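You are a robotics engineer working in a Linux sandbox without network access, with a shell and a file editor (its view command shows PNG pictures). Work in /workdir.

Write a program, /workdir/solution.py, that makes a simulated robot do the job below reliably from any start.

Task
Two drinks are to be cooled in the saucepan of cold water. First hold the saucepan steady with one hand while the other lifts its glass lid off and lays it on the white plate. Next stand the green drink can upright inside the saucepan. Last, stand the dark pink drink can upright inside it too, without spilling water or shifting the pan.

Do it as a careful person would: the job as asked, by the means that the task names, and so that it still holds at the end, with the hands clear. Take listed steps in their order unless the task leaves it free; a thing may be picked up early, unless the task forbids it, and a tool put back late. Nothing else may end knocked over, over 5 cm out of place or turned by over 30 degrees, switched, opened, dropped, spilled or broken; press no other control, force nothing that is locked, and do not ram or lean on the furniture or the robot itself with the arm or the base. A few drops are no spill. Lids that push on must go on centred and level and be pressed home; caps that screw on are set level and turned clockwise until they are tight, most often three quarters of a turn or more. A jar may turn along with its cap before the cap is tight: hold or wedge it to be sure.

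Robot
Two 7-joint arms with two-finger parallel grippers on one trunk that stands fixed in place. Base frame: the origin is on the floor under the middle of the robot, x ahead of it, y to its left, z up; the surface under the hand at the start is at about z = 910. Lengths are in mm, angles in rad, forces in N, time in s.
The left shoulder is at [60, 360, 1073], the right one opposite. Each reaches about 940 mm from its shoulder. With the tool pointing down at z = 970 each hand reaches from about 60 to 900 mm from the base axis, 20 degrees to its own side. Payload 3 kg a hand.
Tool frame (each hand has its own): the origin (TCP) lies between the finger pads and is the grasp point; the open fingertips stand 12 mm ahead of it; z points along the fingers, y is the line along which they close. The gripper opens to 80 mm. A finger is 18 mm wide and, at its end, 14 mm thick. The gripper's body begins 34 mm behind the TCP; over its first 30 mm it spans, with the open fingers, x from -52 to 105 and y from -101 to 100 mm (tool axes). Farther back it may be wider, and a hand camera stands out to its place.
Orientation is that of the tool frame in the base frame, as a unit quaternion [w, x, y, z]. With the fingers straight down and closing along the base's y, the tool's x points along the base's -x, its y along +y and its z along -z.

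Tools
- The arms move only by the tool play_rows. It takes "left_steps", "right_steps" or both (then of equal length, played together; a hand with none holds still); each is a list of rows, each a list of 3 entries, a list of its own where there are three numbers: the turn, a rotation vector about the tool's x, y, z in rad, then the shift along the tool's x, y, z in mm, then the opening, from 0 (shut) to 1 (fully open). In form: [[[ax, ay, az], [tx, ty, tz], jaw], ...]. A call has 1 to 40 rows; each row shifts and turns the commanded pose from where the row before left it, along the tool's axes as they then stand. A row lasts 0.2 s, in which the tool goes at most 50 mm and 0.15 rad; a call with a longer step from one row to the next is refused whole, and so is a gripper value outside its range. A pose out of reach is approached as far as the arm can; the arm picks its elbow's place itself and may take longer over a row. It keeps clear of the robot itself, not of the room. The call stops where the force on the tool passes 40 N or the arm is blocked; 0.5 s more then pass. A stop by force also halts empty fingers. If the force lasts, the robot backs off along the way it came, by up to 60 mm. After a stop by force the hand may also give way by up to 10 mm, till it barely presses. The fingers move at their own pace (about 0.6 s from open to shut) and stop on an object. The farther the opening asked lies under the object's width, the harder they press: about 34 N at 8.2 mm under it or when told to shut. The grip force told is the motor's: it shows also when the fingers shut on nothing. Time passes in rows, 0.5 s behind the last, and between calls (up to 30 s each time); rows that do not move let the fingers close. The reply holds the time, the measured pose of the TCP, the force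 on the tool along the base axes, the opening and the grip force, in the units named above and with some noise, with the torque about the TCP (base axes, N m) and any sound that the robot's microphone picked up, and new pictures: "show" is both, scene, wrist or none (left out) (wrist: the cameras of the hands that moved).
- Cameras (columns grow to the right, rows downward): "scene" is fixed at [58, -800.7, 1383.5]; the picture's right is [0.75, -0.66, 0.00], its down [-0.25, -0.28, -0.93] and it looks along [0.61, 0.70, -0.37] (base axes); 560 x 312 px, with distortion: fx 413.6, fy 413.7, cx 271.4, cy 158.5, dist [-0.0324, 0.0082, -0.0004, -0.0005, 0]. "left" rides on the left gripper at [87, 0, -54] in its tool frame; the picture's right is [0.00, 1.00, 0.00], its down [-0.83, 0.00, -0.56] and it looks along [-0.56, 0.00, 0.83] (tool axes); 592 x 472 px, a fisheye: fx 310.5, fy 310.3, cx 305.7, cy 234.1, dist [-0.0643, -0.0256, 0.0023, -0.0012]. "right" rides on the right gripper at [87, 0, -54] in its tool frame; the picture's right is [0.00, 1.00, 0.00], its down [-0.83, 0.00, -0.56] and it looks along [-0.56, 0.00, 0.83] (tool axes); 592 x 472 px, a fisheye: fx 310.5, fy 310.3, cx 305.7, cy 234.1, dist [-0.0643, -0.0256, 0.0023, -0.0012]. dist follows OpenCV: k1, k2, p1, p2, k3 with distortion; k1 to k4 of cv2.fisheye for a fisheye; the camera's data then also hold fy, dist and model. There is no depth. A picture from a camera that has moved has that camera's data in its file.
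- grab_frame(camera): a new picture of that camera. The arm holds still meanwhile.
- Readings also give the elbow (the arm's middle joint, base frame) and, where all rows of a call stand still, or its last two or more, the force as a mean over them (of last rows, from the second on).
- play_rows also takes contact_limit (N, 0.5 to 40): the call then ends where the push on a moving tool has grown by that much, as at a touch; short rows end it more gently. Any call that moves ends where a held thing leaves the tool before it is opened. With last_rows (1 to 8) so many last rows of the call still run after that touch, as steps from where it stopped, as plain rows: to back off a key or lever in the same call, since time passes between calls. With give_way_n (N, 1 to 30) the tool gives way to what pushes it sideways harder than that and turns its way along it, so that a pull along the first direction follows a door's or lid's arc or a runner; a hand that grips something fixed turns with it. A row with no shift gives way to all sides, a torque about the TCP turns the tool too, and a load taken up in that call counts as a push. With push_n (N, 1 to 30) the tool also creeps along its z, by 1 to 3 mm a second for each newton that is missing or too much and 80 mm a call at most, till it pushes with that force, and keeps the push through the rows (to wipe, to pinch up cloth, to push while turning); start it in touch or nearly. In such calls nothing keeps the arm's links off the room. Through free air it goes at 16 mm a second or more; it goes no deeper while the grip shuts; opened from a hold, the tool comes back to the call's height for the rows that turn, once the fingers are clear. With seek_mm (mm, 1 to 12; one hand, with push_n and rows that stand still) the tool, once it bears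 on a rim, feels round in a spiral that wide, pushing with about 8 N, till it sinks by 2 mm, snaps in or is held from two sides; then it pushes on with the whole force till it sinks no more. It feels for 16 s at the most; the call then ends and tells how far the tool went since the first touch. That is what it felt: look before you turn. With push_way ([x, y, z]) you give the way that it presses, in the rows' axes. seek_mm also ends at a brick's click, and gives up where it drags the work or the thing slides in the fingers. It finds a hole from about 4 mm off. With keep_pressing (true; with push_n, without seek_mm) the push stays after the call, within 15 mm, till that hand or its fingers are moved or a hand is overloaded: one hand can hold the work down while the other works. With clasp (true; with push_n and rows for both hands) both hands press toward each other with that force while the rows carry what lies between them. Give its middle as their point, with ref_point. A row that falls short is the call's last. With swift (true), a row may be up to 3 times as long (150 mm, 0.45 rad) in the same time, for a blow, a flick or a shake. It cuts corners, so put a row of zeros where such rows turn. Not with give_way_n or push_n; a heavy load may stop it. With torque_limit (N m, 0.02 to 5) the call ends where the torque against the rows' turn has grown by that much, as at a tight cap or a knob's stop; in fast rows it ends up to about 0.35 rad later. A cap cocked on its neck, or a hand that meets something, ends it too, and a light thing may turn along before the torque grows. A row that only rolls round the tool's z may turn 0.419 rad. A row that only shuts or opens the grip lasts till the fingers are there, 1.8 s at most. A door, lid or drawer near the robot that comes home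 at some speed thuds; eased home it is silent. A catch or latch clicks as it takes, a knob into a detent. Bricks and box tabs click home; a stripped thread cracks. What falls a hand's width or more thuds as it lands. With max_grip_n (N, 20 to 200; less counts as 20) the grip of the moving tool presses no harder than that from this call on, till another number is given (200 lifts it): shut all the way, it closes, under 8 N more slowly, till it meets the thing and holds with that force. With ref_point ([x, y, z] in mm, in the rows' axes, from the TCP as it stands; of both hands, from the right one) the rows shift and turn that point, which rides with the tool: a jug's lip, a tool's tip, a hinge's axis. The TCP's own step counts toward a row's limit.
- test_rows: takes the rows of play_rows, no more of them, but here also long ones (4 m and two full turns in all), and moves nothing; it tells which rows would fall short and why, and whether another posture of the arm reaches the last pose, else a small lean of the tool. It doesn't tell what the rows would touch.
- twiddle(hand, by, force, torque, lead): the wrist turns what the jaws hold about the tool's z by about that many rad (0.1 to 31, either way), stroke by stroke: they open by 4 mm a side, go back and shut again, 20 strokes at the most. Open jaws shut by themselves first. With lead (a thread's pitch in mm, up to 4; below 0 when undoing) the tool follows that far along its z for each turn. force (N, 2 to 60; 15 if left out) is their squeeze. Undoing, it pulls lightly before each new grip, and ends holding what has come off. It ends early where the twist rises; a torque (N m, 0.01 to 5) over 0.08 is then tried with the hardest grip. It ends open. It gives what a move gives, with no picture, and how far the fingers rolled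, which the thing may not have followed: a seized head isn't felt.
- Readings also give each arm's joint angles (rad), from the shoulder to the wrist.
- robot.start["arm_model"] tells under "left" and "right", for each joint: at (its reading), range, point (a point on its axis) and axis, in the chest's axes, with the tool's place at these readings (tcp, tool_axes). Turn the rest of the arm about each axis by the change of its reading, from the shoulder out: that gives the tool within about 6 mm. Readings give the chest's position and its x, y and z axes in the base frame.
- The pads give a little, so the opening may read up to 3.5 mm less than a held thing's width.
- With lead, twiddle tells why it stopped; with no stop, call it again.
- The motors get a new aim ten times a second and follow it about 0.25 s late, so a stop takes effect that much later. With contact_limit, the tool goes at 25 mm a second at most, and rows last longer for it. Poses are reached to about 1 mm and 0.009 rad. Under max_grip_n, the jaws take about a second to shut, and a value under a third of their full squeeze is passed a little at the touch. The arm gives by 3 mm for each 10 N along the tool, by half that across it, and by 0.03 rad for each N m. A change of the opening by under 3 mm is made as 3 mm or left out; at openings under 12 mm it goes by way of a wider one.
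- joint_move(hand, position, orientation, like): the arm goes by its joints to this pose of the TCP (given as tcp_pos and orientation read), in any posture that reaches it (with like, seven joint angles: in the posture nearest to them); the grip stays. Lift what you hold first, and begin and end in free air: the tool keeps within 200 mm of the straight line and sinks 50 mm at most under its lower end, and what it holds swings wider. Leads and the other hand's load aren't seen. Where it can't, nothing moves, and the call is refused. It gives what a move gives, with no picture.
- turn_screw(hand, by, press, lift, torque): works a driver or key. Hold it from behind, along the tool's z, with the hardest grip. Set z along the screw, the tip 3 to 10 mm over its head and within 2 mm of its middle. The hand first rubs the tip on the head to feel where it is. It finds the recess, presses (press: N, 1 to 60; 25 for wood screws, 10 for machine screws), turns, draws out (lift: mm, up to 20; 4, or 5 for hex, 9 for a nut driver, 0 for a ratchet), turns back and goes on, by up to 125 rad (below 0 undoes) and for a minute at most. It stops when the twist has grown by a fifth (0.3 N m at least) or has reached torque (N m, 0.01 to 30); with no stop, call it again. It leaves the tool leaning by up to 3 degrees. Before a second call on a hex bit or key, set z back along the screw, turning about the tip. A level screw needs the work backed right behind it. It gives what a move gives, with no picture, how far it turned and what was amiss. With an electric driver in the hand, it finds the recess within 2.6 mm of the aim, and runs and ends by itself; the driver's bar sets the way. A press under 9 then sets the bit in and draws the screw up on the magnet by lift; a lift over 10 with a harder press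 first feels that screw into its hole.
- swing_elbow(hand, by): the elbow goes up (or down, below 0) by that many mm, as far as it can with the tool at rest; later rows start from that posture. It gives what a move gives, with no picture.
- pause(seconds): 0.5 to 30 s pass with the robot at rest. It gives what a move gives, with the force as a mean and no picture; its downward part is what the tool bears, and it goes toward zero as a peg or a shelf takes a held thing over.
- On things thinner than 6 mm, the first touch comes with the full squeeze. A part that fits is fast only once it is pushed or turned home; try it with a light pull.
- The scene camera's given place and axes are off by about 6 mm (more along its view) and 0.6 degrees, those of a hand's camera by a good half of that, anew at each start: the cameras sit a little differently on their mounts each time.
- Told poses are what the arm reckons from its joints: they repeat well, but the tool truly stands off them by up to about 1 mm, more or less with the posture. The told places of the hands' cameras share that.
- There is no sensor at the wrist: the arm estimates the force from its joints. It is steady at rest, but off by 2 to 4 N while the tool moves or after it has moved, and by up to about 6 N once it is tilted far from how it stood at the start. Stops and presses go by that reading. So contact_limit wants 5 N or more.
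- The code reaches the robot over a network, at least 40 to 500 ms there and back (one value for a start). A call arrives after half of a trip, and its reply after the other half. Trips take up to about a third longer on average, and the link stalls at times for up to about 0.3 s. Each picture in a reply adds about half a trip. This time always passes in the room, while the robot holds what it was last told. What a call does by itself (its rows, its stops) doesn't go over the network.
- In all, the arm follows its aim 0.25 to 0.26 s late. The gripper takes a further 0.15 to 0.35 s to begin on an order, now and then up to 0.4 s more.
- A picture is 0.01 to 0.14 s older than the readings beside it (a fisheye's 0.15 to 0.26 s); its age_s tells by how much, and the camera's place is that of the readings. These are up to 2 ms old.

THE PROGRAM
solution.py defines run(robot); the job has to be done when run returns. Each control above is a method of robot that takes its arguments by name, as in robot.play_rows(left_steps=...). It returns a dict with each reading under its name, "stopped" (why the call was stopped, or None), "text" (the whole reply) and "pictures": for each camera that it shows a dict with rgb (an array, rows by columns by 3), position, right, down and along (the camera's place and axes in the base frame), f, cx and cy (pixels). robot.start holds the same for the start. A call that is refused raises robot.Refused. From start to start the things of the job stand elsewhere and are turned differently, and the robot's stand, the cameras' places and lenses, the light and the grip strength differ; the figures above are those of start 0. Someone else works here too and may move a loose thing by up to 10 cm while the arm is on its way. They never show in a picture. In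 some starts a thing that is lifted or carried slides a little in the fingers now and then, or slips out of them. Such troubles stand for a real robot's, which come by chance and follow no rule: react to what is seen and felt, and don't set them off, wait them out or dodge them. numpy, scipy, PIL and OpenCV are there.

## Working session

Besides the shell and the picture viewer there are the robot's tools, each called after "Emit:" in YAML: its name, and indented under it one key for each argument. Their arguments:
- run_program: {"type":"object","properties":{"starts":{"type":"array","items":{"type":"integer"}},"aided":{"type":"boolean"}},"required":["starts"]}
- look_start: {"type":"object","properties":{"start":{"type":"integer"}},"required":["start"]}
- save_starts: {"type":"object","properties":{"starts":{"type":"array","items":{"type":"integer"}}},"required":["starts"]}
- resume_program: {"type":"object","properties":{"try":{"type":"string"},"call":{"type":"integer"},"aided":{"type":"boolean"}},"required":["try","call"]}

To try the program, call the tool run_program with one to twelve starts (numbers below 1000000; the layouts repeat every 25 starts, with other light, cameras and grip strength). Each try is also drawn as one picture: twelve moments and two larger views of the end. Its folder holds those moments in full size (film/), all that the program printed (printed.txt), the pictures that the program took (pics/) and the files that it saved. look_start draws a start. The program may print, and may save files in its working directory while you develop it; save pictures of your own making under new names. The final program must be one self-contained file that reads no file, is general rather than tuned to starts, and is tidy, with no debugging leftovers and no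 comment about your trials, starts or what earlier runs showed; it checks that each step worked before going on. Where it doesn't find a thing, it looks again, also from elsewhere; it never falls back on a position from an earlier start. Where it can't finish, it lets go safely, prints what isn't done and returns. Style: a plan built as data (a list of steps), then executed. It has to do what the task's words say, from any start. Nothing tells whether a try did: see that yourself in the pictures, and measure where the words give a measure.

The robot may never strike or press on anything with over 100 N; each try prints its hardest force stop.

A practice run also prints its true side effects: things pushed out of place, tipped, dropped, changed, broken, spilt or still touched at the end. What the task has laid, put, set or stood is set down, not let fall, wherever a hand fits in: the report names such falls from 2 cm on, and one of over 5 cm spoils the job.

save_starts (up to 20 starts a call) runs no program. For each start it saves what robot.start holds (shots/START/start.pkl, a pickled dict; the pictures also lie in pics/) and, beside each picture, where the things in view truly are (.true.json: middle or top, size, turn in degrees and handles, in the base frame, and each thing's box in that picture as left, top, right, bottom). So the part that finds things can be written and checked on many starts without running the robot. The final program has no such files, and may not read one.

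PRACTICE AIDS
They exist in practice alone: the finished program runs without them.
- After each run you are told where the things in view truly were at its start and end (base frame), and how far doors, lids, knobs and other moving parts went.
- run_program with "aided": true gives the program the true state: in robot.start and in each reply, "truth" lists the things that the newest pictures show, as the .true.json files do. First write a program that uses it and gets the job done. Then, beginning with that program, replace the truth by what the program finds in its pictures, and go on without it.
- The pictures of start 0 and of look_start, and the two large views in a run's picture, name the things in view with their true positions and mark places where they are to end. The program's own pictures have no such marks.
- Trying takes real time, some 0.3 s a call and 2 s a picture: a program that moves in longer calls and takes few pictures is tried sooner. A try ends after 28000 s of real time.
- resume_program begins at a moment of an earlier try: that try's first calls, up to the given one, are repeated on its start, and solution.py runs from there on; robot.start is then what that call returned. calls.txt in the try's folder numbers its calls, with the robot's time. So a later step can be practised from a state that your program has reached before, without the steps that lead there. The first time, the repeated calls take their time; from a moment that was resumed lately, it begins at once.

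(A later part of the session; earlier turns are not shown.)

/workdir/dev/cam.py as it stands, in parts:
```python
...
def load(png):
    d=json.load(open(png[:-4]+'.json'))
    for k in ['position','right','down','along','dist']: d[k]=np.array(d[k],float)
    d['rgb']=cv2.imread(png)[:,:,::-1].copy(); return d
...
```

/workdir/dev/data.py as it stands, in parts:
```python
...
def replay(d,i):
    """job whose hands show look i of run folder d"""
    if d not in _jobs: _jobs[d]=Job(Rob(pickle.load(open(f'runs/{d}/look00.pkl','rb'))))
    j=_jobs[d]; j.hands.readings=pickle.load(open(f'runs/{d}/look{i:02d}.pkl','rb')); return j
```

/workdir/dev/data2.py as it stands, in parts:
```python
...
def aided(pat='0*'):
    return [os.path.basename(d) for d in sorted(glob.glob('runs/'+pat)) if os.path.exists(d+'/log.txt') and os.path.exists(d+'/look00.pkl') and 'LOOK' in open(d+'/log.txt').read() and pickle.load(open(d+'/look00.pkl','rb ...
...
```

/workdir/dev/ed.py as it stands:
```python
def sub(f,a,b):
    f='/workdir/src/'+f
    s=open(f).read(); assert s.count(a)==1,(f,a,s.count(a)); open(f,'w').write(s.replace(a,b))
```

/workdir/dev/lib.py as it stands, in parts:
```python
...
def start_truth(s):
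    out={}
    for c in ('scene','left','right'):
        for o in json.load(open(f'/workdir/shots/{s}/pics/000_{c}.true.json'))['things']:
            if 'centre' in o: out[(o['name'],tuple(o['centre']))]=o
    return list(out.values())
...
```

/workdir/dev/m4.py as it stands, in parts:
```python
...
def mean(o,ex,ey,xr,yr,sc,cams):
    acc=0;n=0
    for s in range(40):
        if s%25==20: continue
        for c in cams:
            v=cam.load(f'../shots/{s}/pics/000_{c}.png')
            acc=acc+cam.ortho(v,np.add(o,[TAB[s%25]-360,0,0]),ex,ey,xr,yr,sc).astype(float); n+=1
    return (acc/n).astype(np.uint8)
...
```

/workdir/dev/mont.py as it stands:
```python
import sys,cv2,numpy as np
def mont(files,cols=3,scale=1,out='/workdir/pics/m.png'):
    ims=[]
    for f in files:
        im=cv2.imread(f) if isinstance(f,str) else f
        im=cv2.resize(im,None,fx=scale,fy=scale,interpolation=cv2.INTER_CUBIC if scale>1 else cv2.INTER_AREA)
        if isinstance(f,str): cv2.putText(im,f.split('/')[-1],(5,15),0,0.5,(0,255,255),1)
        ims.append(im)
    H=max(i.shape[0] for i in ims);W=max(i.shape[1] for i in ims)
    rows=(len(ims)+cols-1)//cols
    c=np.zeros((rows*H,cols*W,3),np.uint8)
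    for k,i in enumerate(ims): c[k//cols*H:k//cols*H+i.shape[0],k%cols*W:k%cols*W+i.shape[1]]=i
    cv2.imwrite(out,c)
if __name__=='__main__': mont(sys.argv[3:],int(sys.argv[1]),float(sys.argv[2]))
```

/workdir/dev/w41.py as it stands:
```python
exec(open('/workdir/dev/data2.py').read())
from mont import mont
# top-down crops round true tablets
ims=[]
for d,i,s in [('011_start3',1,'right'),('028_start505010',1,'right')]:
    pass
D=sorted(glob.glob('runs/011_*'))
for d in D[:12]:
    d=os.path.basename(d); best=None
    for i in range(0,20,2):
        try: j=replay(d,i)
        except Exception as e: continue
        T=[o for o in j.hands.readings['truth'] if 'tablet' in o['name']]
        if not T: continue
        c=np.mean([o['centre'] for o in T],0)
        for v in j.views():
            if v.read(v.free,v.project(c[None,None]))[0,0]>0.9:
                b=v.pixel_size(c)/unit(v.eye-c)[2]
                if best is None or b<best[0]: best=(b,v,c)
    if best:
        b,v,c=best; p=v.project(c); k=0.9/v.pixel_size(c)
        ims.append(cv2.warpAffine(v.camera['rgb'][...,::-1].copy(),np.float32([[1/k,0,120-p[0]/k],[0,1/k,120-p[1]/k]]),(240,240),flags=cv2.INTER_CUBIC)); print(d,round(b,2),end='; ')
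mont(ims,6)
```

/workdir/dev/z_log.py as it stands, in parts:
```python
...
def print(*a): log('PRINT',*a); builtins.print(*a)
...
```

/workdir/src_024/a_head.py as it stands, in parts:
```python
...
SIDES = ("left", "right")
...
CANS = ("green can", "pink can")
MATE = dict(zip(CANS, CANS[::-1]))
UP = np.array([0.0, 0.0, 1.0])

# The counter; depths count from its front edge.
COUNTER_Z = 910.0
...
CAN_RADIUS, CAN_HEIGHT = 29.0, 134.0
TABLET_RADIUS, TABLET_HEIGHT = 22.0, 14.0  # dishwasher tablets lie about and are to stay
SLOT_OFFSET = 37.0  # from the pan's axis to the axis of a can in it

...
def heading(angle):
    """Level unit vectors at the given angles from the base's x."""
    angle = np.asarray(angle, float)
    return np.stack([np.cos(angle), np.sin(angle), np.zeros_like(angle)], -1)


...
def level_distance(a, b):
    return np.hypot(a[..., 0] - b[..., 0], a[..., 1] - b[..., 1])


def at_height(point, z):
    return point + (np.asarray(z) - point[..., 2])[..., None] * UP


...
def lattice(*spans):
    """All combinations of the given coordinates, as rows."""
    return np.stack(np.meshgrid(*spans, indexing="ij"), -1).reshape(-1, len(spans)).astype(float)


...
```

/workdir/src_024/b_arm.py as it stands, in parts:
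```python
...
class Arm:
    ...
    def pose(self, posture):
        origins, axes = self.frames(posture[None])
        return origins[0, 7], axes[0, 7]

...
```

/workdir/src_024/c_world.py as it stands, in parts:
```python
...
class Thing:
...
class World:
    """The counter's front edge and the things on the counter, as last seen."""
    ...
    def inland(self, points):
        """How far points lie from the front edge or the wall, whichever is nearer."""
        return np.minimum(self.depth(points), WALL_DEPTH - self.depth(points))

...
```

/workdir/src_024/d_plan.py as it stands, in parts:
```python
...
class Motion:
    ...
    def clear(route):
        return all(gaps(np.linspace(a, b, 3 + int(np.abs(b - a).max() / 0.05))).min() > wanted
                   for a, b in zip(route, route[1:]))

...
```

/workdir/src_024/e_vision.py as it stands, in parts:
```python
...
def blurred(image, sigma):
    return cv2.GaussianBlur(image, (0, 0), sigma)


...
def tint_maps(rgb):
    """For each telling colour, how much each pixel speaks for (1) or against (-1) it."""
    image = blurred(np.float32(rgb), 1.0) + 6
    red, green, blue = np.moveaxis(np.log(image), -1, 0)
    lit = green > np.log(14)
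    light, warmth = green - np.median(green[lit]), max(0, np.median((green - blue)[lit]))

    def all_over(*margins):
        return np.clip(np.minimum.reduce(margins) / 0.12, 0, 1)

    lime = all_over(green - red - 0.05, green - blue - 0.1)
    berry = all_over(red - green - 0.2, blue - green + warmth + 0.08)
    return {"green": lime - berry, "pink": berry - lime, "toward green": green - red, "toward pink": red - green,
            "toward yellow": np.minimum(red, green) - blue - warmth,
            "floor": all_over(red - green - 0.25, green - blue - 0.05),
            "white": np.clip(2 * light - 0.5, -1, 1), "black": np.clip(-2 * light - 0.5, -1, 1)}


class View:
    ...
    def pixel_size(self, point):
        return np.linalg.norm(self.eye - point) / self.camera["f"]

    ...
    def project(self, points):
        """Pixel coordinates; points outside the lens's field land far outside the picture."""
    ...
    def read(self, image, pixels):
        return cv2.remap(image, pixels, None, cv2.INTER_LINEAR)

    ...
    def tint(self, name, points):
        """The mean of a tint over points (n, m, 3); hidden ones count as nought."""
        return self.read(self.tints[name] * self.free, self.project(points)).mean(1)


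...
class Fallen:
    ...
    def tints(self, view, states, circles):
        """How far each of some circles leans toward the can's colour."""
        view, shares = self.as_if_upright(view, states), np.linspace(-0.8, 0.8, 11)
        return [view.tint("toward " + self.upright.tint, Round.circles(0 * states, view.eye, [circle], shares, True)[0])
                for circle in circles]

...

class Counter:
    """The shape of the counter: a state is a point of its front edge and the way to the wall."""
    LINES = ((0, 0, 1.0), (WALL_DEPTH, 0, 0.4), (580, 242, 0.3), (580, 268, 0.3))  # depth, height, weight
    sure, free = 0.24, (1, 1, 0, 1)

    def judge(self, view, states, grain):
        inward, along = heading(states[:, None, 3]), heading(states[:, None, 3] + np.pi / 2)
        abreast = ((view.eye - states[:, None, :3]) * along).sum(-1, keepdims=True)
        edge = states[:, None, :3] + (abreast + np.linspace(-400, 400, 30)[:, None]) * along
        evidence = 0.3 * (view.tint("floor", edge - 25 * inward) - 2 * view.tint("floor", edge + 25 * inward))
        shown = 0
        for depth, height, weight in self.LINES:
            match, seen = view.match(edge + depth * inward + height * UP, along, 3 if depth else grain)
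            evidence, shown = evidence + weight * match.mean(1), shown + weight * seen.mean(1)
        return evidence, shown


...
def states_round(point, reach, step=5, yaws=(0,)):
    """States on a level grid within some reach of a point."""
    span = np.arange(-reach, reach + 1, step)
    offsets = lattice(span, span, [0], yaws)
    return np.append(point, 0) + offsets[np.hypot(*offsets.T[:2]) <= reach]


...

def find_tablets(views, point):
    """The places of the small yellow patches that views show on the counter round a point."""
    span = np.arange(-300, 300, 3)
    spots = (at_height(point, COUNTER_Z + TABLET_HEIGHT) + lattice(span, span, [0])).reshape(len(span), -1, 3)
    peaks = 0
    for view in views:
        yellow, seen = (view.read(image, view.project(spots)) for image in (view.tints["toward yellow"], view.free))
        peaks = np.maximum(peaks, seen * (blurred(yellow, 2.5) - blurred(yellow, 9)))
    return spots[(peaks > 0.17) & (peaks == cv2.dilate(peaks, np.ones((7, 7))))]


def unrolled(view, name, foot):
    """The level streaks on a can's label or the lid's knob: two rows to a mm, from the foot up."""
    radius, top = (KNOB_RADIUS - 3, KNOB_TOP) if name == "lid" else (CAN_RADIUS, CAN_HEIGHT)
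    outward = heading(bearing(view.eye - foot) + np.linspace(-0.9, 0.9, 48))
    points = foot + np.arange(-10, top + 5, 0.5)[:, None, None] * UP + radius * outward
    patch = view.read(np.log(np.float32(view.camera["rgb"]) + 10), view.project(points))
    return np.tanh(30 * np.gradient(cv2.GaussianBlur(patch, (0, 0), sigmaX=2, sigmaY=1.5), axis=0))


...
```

View /workdir/pics/m.png

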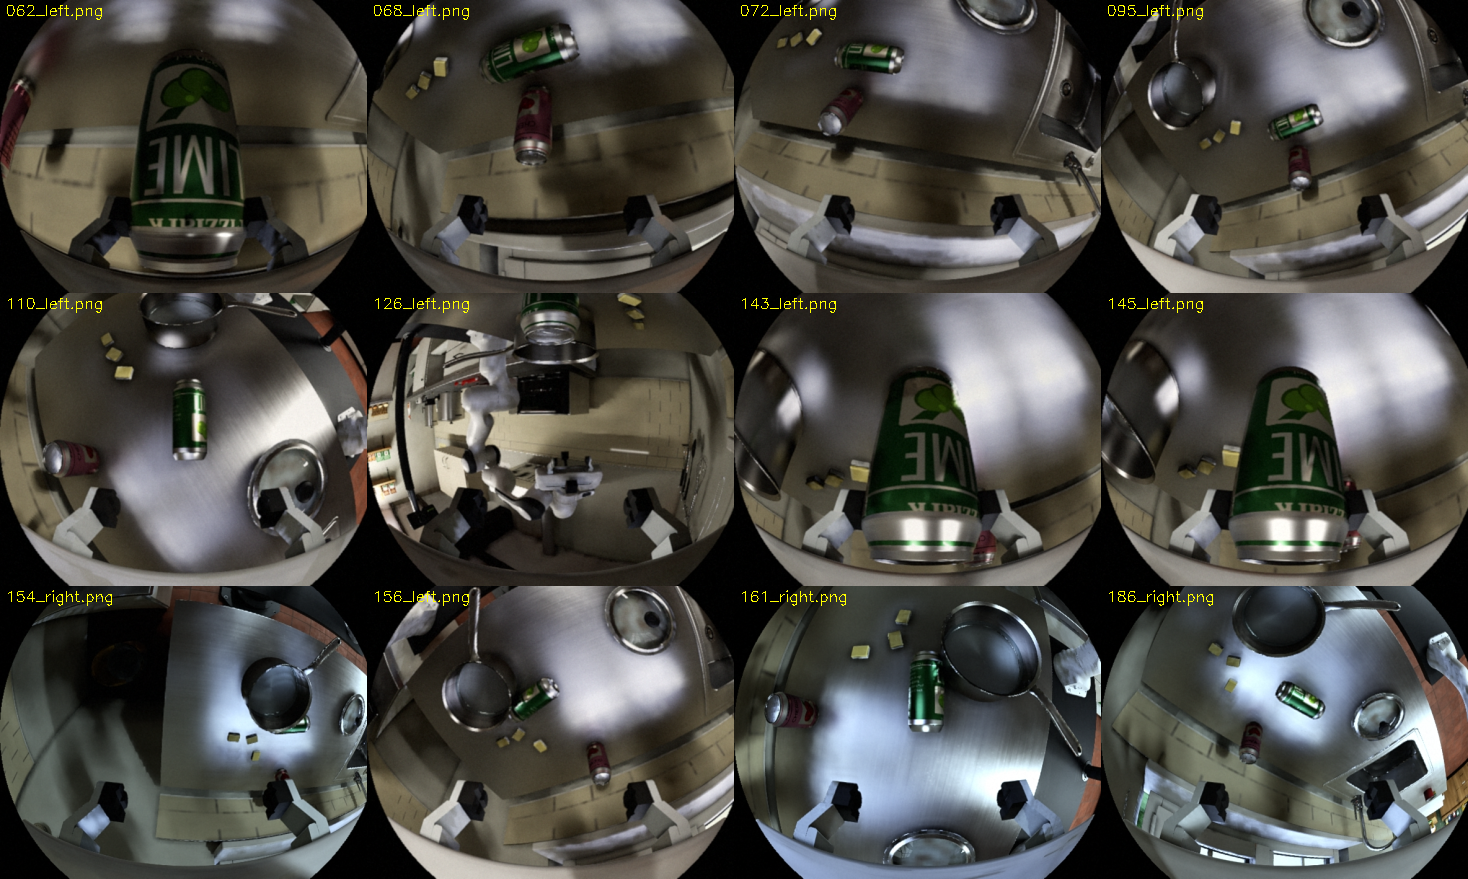

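```bash
cd /workdir; python3 dev/w41.py; cat dev/data.py | head -30
```

```text
011_start10 1.47; 011_start11 0.93; 011_start17 1.91; 011_start18 1.96; 011_start19 1.65; 011_start21 1.78; 011_start25 1.62; 011_start26 1.57; 011_start3 1.9; 011_start30 1.06; 011_start38 0.97; 011_start9 1.39; exec(open('/workdir/dev/lib.py').read())
import cam
from mont import mont
def pose(r,side):
    w,x,y,z=r[side+'_orientation']; return np.array(r[side+'_tcp_pos']),Rotation.from_quat([x,y,z,w]).as_matrix()
OFF=pickle.load(open('dev/off.pkl','rb'))
def episodes(which=None):
    for d in sorted(glob.glob('runs/00[45]_start*')):
        s=int(d.split('start')[1])
        if which and s not in which: continue
        st,w=true_world(s); arms={h:Arm(h,st) for h in SIDES}; T=dict(w.things); tilt={}
        for f in sorted(glob.glob(d+'/look*.pkl')):
            r=pickle.load(open(f,'rb')); cans=[]; tag=r['tag']; seen=set()
            if tag=='fail': break
            for o in r['truth']:
                if 'foot_top_z' not in o: continue
                p=np.array([*o['centre'][:2],o['foot_top_z'][0]])
                if o['name']=='saucepan lid': T['lid']=Thing(p); seen.add('lid')
                if o['name']=='saucepan': y=np.radians(o['yaw']); T['pan']=Thing(p-83*heading(y),y); seen.add('pan')
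                if o['name']=='greasy plate': T['plate']=Thing(p); seen.add('plate')
                if o['name']=='drink can': cans.append(p)
            cur=tag.split(' ',1)[1] if tag.endswith('can') else CANS[0]; oth=CANS[1-CANS.index(cur)]
            for p in cans:
                n=oth if level_distance(p,T[oth].foot)<15 else cur
                T[n]=Thing(p); seen.add(n)
            def views(r=r,d=d,arms=arms):
                out={}
                for h in SIDES:
                    if h in r['pictures']:
                        P=pose(r,h); v=View(r['pictures'][h],P); v.eye+=P[1]@OFF[d,h]
```

View /workdir/pics/m.png

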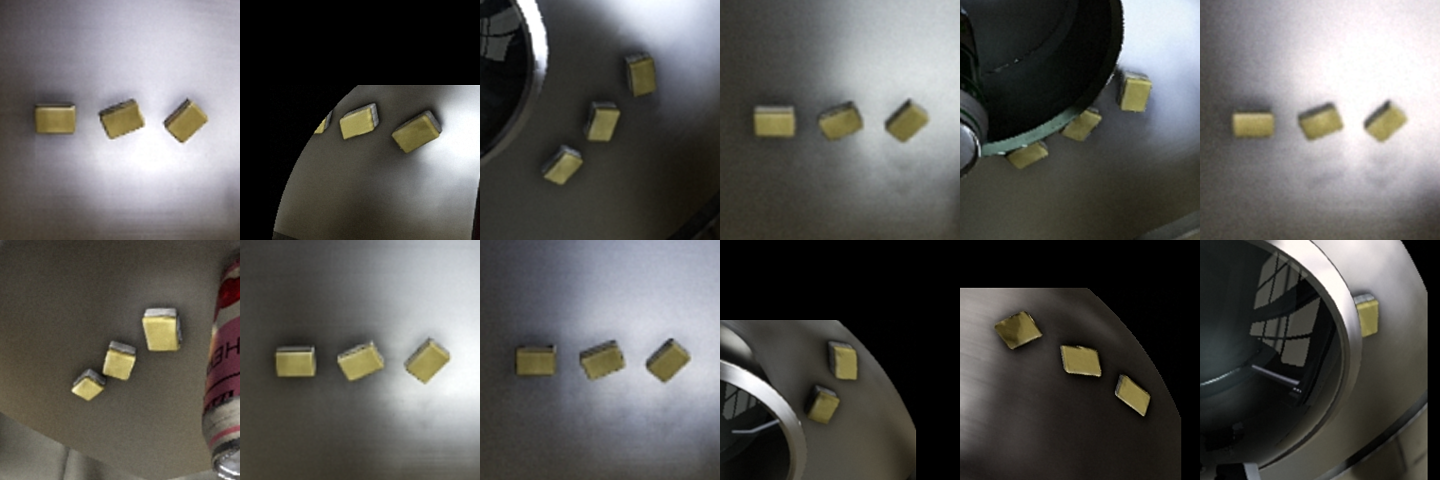

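```bash
cd /workdir; cat > /tmp/e1.py <<'E'
exec(open('/workdir/dev/ed.py').read())
sub('a_head.py','''TABLET_RADIUS, TABLET_HEIGHT = 22.0, 14.0  # dishwasher tablets lie about and are to stay
''','''TABLET_LENGTH, TABLET_WIDTH, TABLET_HEIGHT, TABLET_RADIUS = 36.0, 26.0, 15.0, 21.0
''')
sub('a_head.py','''MATE = dict(zip(CANS, CANS[::-1]))
''','''MATE = dict(zip(CANS, CANS[::-1]))
TABLETS = tuple(f"tablet no. {number}" for number in range(1, 10))  # for the dishwasher; they are to stay put
''')
sub('e_vision.py','''class Counter:
''','''class Tablet:
    """The shape of a dishwasher tablet: a block with a yellow top."""
    sure, free = 0.45, (1, 1, 0, 1)

    def judge(self, view, states, grain):
        outward = heading(states[:, None, 3] + np.repeat(np.arange(4) * np.pi / 2, 6))
        along, half = np.cross(UP, outward), np.repeat([TABLET_LENGTH, TABLET_WIDTH] * 2, 6)[:, None] / 2
        rim = half * outward + half[::-1] * np.tile(np.linspace(-0.8, 0.8, 6), 4)[:, None] * along
        top = states[:, None, :3] + (TABLET_HEIGHT - 1) * UP
        match, seen = view.match(top + rim, along, grain)
        inside, outside = (view.tint("toward yellow", top + share * rim) for share in (0.8, 1.3))
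        return 0.6 * match.mean(1) + 0.5 * seen.min(1) * np.tanh(4 * (inside - outside)), seen.mean(1)


class Counter:
''')
s=open('/workdir/src/e_vision.py').read()
a=s.index('def find_tablets'); b=s.index('def unrolled')
s=s[:a]+'''def find_tablets(world, views):
    """The tablets on the counter, each as the sharpest of some views shows it."""
    span, fits, tablets = np.arange(-540, 540, 3), [], []
    for view in views:
        spots = (at_height(view.eye, COUNTER_Z) + lattice(span, span, [0])).reshape(len(span), -1, 3)
        pixels = view.project(spots + TABLET_HEIGHT * UP)
        yellow, seen = (view.read(image, pixels) for image in (view.tints["toward yellow"], view.free))
        peaks = seen * (world.inland(spots) > 10) * (blurred(yellow, 2.5) - blurred(yellow, 9))
        fits += [fit([view], Tablet(), states_round(spot, 6, 3, np.arange(0, np.pi, 0.1)))
                 for spot in spots[(peaks > 0.14) & (peaks == cv2.dilate(peaks, np.ones((7, 7))))]]
    for found in sorted(fits, key=lambda found: found.blur):
        known = any(level_distance(found.state, tablet.foot) < TABLET_RADIUS for tablet in tablets)
        if found.score > Tablet.sure and not known:
            tablets.append(Thing(found.state[:3], found.state[3], blur=found.blur))
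    return tablets


'''+s[b:]
open('/workdir/src/e_vision.py','w').write(s)
E
python3 /tmp/e1.py; cat > dev/w42.py <<'E'
exec(open('/workdir/dev/data2.py').read())
part=int(sys.argv[1]); R=[]
TT={}
for d in aided('0*'):
    s=int(d.split('start')[1])%25
    if s in TT: continue
    for f in sorted(glob.glob(f'runs/{d}/look*.pkl'))[:25]:
        T=[o for o in pickle.load(open(f,'rb')).get('truth') or [] if 'tablet' in o['name']]
        if T: TT[s]=T[0]; break
for s in range(40):
    T=[o for o in start_truth(s) if 'tablet' in o['name']]
    if T: TT.setdefault(s%25,T[0])
def homes(s):
    o=TT[s]; a=np.pi/4*(s==20); k=round(((o['yaw']-np.degrees(a))-90)%360/25); al=heading(a+np.pi/2)
    return [np.append(at_height(np.array(o['centre'],float),910)+60*(i-k)*al,a+np.radians(90+25*i)) for i in range(3)]
if part==0: print({s:(TAB[s]-360,round(homes(s)[0][:3]@heading(np.pi/4*(s==20)+np.pi/2))) for s in sorted(TT)}); pickle.dump({s:homes(s) for s in TT},open('dev/homes.pkl','wb'))
_fit=fit; cur=[]
def fit(*a): f=_fit(*a); cur.append(f); return f
D=[os.path.basename(d) for d in sorted(glob.glob('runs/01[19]_*')+glob.glob('runs/020_*'))]
t0=time.time()
for d in D[part::2]:
    s=int(d.split('start')[1])%25
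    if s not in TT: continue
    H=np.array(homes(s)); w=World(); w.inward=heading(np.pi/4*(s==20)); w.edge=TAB[s]-360; last={}
    for i in range(len(glob.glob(f'runs/{d}/look*.pkl'))):
        j=replay(d,i)
        for h in SIDES:
            p=j.hands.pose(h)[0]
            if p[2]<1230 or (h in last and np.linalg.norm(last[h]-p)<10): continue
            last[h]=p; v=j.view(h); cur.clear(); find_tablets(w,[v])
            for f in cur:
                k=level_distance(H,f.state).argmin()
                R.append((d,i,h,k,level_distance(H[k],f.state),np.degrees((f.state[3]-H[k,3]+np.pi/2)%np.pi-np.pi/2),f.score,f.blur,f.state))
pickle.dump(R,open(f'dev/w42_{part}.pkl','wb')); print(len(R),time.time()-t0)
E
cat > dev/w43.py <<'E'
import pickle,numpy as np
np.set_printoptions(precision=2,suppress=True,linewidth=170)
R=sum((pickle.load(open(f'/workdir/dev/w42_{p}.pkl','rb')) for p in (0,1)),[]); A=np.array([r[4:8] for r in R])
true=A[:,0]<15; print(true.sum(),(~true).sum())
print('false scores',np.sort(A[~true,2])[::-1][:15]); print('true score pct',np.percentile(A[true,2],[1,5,10,25,50,90]))
for lo,hi in ((0,1),(1,1.3),(1.3,1.7),(1.7,2.2),(2.2,3),(3,9)):
    m=true&(A[:,3]>=lo)&(A[:,3]<hi)&(A[:,2]>0.45)
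    if m.sum(): print(lo,hi,m.sum(),'pos',np.percentile(A[m,0],[50,95,100]),'ang',np.percentile(abs(A[m,1]),[50,95,99,100]))
for r in sorted([r for r in R if r[4]>=15 or abs(r[5])>10],key=lambda r:-r[6])[:14]: print(r[:4],np.array(r[4:8]),r[8])
E
export OMP_NUM_THREADS=1 OPENBLAS_NUM_THREADS=1; python3 dev/w42.py 0 & python3 dev/w42.py 1; wait; python3 dev/w43.py
```

```text
840 44.291309118270874
{0: (420, -290), 1: (370, -241), 2: (270, -440), 3: (370, -241), 4: (370, -291), 5: (370, -290), 6: (370, -291), 7: (420, -291), 8: (370, -291), 9: (420, -241), 10: (370, -240), 11: (370, -340), 12: (420, -241), 13: (470, -291), 14: (370, -341), 15: (370, -291), 16: (220, -291), 17: (420, -341), 18: (420, -290), 19: (270, -240), 20: (470, -291), 21: (370, -241), 22: (420, -291), 23: (370, -290), 24: (420, -291)}
1091 52.73067235946655
967 964
false scores [0.53 0.52 0.51 0.51 0.51 0.5  0.5  0.5  0.5  0.5  0.49 0.49 0.49 0.48 0.48]
true score pct [0.29 0.37 0.4  0.44 0.49 0.57]
0 1 65 pos [2.83 5.94 7.26] ang [1.06 3.82 4.36 4.57]
1 1.3 158 pos [3.21 7.15 9.41] ang [1.19 4.41 5.2  5.87]
1.3 1.7 223 pos [ 3.69  8.6  11.14] ang [1.51 5.25 6.4  9.99]
1.7 2.2 149 pos [ 3.5   8.38 12.08] ang [ 1.9   6.33  9.31 83.46]
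2.2 3 90 pos [ 4.04 10.14 12.4 ] ang [ 1.62  7.62 11.14 12.35]
('020_start304010', 11, 'right', np.int64(0)) [15.86  3.26  0.53  2.2 ] [ 714.21 -241.56  910.      1.63]
('019_start1022', 1, 'right', np.int64(2)) [138.28  73.41   0.52   2.44] [ 904.7  -111.24  910.      0.58]
('020_start310021', 0, 'right', np.int64(2)) [213.25 -71.5    0.51   1.49] [643.58  73.96 910.     1.2 ]
('019_start130020', 17, 'right', np.int64(0)) [459.74 -38.95   0.51   0.86] [760.33 -77.44 910.     1.68]
('019_start130020', 10, 'right', np.int64(0)) [473.03 -40.76   0.51   0.87] [766.96 -91.18 910.     1.64]
('011_start10', 11, 'right', np.int64(2)) [267.8  -79.76   0.5    2.82] [658.48 138.07 910.     1.05]
('011_start10', 10, 'left', np.int64(2)) [221.55  86.36   0.5    1.82] [657.33  89.3  910.     0.81]
('019_start130020', 0, 'right', np.int64(2)) [104.79  75.45   0.5    2.51] [634.98 541.17 910.     1.4 ]
('011_start9', 10, 'right', np.int64(0)) [418.78 -23.89   0.5    0.92] [ 456.19 -506.57  910.      1.15]
('020_start306013', 1, 'right', np.int64(0)) [307.79  -1.57   0.5    1.49] [ 616.37 -512.58  910.      1.54]
('011_start10', 2, 'right', np.int64(2)) [269.28 -67.83   0.49   1.82] [649.42 136.94 910.     1.26]
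('011_start10', 0, 'left', np.int64(2)) [242.64 -73.05   0.49   1.11] [641.24 105.82 910.     1.17]
('019_start210022', 1, 'right', np.int64(1)) [11.97 83.46  0.49  1.95] [ 768.8  -235.23  910.      0.32]
('020_start304010', 1, 'right', np.int64(2)) [259.35   5.65   0.49   1.98] [658.71 129.36 910.     2.54]
```

```bash
cd /workdir; cat > dev/w44.py <<'E'
exec(open('/workdir/dev/data2.py').read())
R=sum((pickle.load(open(f'/workdir/dev/w42_{p}.pkl','rb')) for p in (0,1)),[])
H=pickle.load(open('dev/homes.pkl','rb'))
def crop(r):
    v=replay(r[0],r[1]).view(r[2]); s=r[8]; c=s[:3]+14*UP; p=v.project(c); k=0.7/v.pixel_size(c); n=65
    im=cv2.warpAffine(v.camera['rgb'][...,::-1].copy(),np.float32([[1/k,0,n-p[0]/k],[0,1/k,n-p[1]/k]]),(2*n,2*n),flags=cv2.INTER_CUBIC)
    for a,b in ((1,1),(1,-1),(-1,1),(-1,-1)):
        q=(v.project(c+18*a*heading(s[3])+13*b*heading(s[3]+np.pi/2))-p)/k+n; cv2.circle(im,tuple(map(int,q)),1,(0,0,255),-1)
    cv2.putText(im,f'{r[6]:.2f} e{r[4]:.0f} b{r[7]:.1f}',(2,12),0,0.4,(255,255,0),1); return im
F=sorted([r for r in R if r[4]>=22],key=lambda r:-r[6])[:20]; T=sorted([r for r in R if r[4]<22],key=lambda r:r[6])
mont([crop(r) for r in F+T[:300:15]],10)
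E
python3 dev/w44.py
```

```text
(no output)
```

View /workdir/pics/m.png

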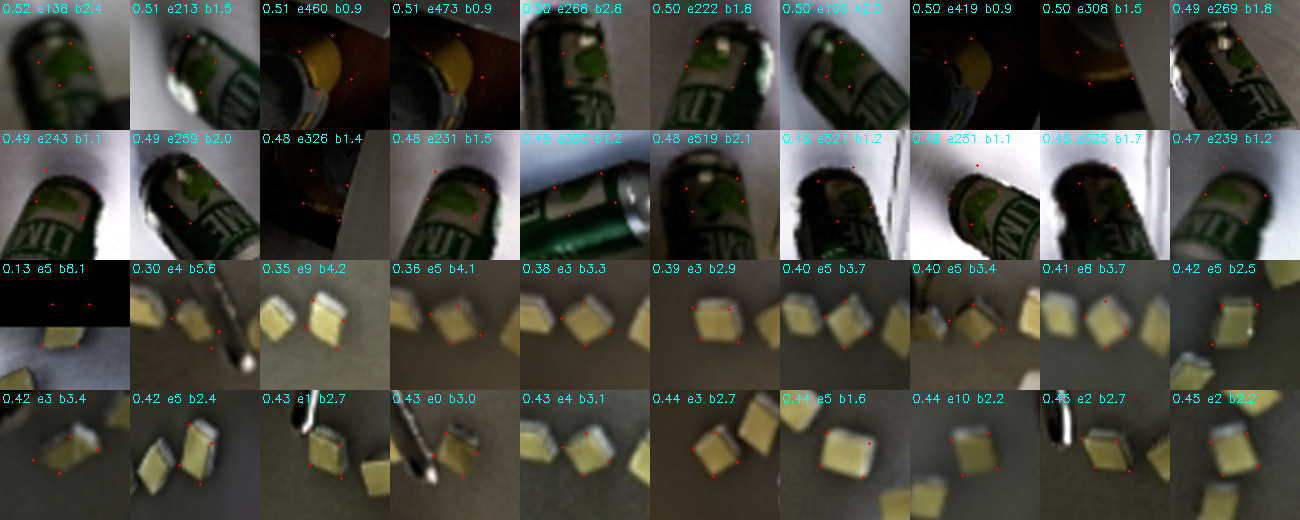

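```bash
cd /workdir; cat > dev/w45.py <<'E'
exec(open('/workdir/dev/data2.py').read())
R=sum((pickle.load(open(f'/workdir/dev/w42_{p}.pkl','rb')) for p in (0,1)),[]); X=[]; key=None
for r in R:
    if r[6]<0.3: continue
    if r[:3]!=key: key=r[:3]; v=replay(r[0],r[1]).view(r[2]); L=np.log(blurred(np.float32(v.camera['rgb']),1)+6); g=L[...,1]; light=g-np.median(g[g>np.log(14)])
    s=r[8][None]; outward = heading(s[:, None, 3] + np.repeat(np.arange(4) * np.pi / 2, 6))
    along, half = np.cross(UP, outward), np.repeat([TABLET_LENGTH, TABLET_WIDTH] * 2, 6)[:, None] / 2
    rim = half * outward + half[::-1] * np.tile(np.linspace(-0.8, 0.8, 6), 4)[:, None] * along; top=s[:,None,:3]+14*UP
    rd=lambda im,k:v.read(im,v.project(top+k*rim))[0]; Y=v.tints['toward yellow']
    X.append((r[4]<20,v.match(top+rim,along,0.55/v.pixel_size(s[0,:3]))[0].mean(),rd(light,.6).mean(),rd(light,.7).std(),rd(v.tints['toward green'],.6).mean(),rd(Y,.8).mean()-rd(Y,1.3).mean(),np.percentile(rd(Y,.75)-rd(Y,1.35),15),rd(Y,.7).std()))
X=np.array(X); t=X[:,0]>0; print(t.sum(),(~t).sum())
for k,n in enumerate('match light lstd green dY dY15 Ystd'.split(),1): print(n,'T',np.percentile(X[t,k],[0,1,5,50,95,99]),'F',np.percentile(X[~t,k],[0,1,5,50,95,99,100]))
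E
python3 dev/w45.py
```

```text
956 465
match T [0.17 0.23 0.3  0.42 0.52 0.54] F [0.02 0.06 0.08 0.18 0.32 0.37 0.38]
light T [-0.51 -0.11  0.06  0.42  0.63  0.72] F [-2.19 -2.07 -1.96 -1.52 -0.55 -0.37  0.61]
lstd T [0.02 0.02 0.03 0.08 0.21 0.29] F [0.04 0.07 0.12 0.28 0.55 0.71 0.96]
green T [-0.15 -0.13 -0.12 -0.06 -0.    0.02] F [-0.77 -0.66 -0.48 -0.27  0.33  0.44  0.49]
dY T [0.1  0.12 0.15 0.27 0.44 0.55] F [0.09 0.12 0.15 0.24 0.38 0.49 0.82]
dY15 T [-0.05  0.06  0.11  0.24  0.39  0.51] F [-0.15 -0.07 -0.03  0.07  0.23  0.32  0.77]
Ystd T [0.02 0.02 0.03 0.05 0.11 0.14] F [0.02 0.03 0.04 0.18 0.32 0.38 0.43]
```

```bash
cd /workdir; cat > /tmp/e2.py <<'E'
exec(open('/workdir/dev/ed.py').read())
sub('e_vision.py','''"toward yellow": np.minimum(red, green) - blue - warmth,''','''"yellow": np.maximum(0, np.minimum(red, green) - blue - warmth) * all_over(light + 0.55),''')
sub('e_vision.py','''view.tint("toward yellow", top''','''view.tint("yellow", top''')
sub('e_vision.py','''view.tints["toward yellow"]''','''view.tints["yellow"]''')
sub('e_vision.py','''0.6 * match.mean(1) + 0.5 * seen.min(1) * np.tanh(4 * (inside - outside))''','''match.mean(1) + 0.3 * seen.min(1) * np.tanh(5 * (inside - outside))''')
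sub('e_vision.py','sure, free = 0.45, (1, 1, 0, 1)','sure, free = 0.39, (1, 1, 0, 1)')
sub('e_vision.py','peaks > 0.14','peaks > 0.1')
E
python3 /tmp/e2.py; sed -i 's/>0.45/>0.39/; s/<15/<20/; s/>=15/>=20/' dev/w43.py; sed -i 's/^if part==0: print(.*); pickle/if part==0: pickle/' dev/w42.py; export OMP_NUM_THREADS=1 OPENBLAS_NUM_THREADS=1; python3 dev/w42.py 0 & python3 dev/w42.py 1; wait; python3 dev/w43.py; python3 dev/w44.py
```

```text
485 29.690351486206055
572 33.531982421875
975 82
false scores [0.48 0.45 0.43 0.43 0.43 0.42 0.42 0.41 0.41 0.4  0.4  0.39 0.37 0.37 0.37]
true score pct [0.29 0.39 0.43 0.47 0.51 0.58]
0 1 154 pos [3.21 7.01 9.41] ang [1.02 3.77 4.67 5.21]
1 1.3 201 pos [ 3.56  7.81 10.37] ang [1.5  4.6  6.38 7.  ]
1.3 1.7 220 pos [ 3.53  8.73 11.45] ang [ 1.82  6.31  9.11 89.78]
1.7 2.2 211 pos [ 4.15  9.65 16.67] ang [ 1.75  6.34 13.65 83.67]
2.2 3 119 pos [ 4.45 11.23 14.65] ang [ 2.69  8.86 22.04 26.38]
3 9 22 pos [ 3.08  9.05 16.85] ang [ 3.65 23.01 73.28 86.44]
('011_start18', 10, 'right', np.int64(1)) [  3.54 -89.78   0.51   1.57] [ 776.98 -231.84  910.      0.44]
('019_start210022', 9, 'left', np.int64(2)) [143.91 -80.93   0.48   2.56] [ 922.96 -154.51  910.      1.03]
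('011_start18', 17, 'left', np.int64(0)) [ 8.07 14.12  0.47  2.58] [ 771.93 -289.8   910.      1.82]
('020_start308018', 1, 'left', np.int64(0)) [ 2.85 10.3   0.46  2.94] [ 782.69 -290.93  910.      1.75]
('019_start210022', 1, 'right', np.int64(1)) [12.61 83.67  0.46  1.81] [ 768.12 -235.23  910.      0.33]
('011_start10', 11, 'right', np.int64(2)) [266.3  -80.28   0.45   2.69] [657.51 136.25 910.     1.04]
('020_start302023', 2, 'left', np.int64(0)) [  2.31 -22.67   0.45   2.43] [ 731.93 -291.27  910.      1.18]
('019_start130020', 10, 'right', np.int64(0)) [472.79 -40.89   0.43   0.89] [766.96 -90.93 910.     1.64]
('011_start10', 10, 'left', np.int64(2)) [232.39  -7.49   0.43   1.81] [652.07  98.93 910.     2.31]
('020_start302023', 24, 'left', np.int64(0)) [  1.24 -19.14   0.43   2.2 ] [ 730.58 -288.9   910.      1.24]
('019_start23', 2, 'left', np.int64(0)) [ 12.35 -26.38   0.43   2.51] [ 727.78 -277.85  910.      1.11]
('019_start130020', 17, 'right', np.int64(0)) [461.14 -41.07   0.43   0.88] [760.5  -78.86 910.     1.64]
('019_start1022', 2, 'left', np.int64(2)) [125.78  18.64   0.42   1.94] [ 894.77 -119.54  910.      2.77]
('011_start10', 3, 'left', np.int64(2)) [246.94 -45.81   0.42   1.13] [655.41 115.41 910.     1.64]
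```

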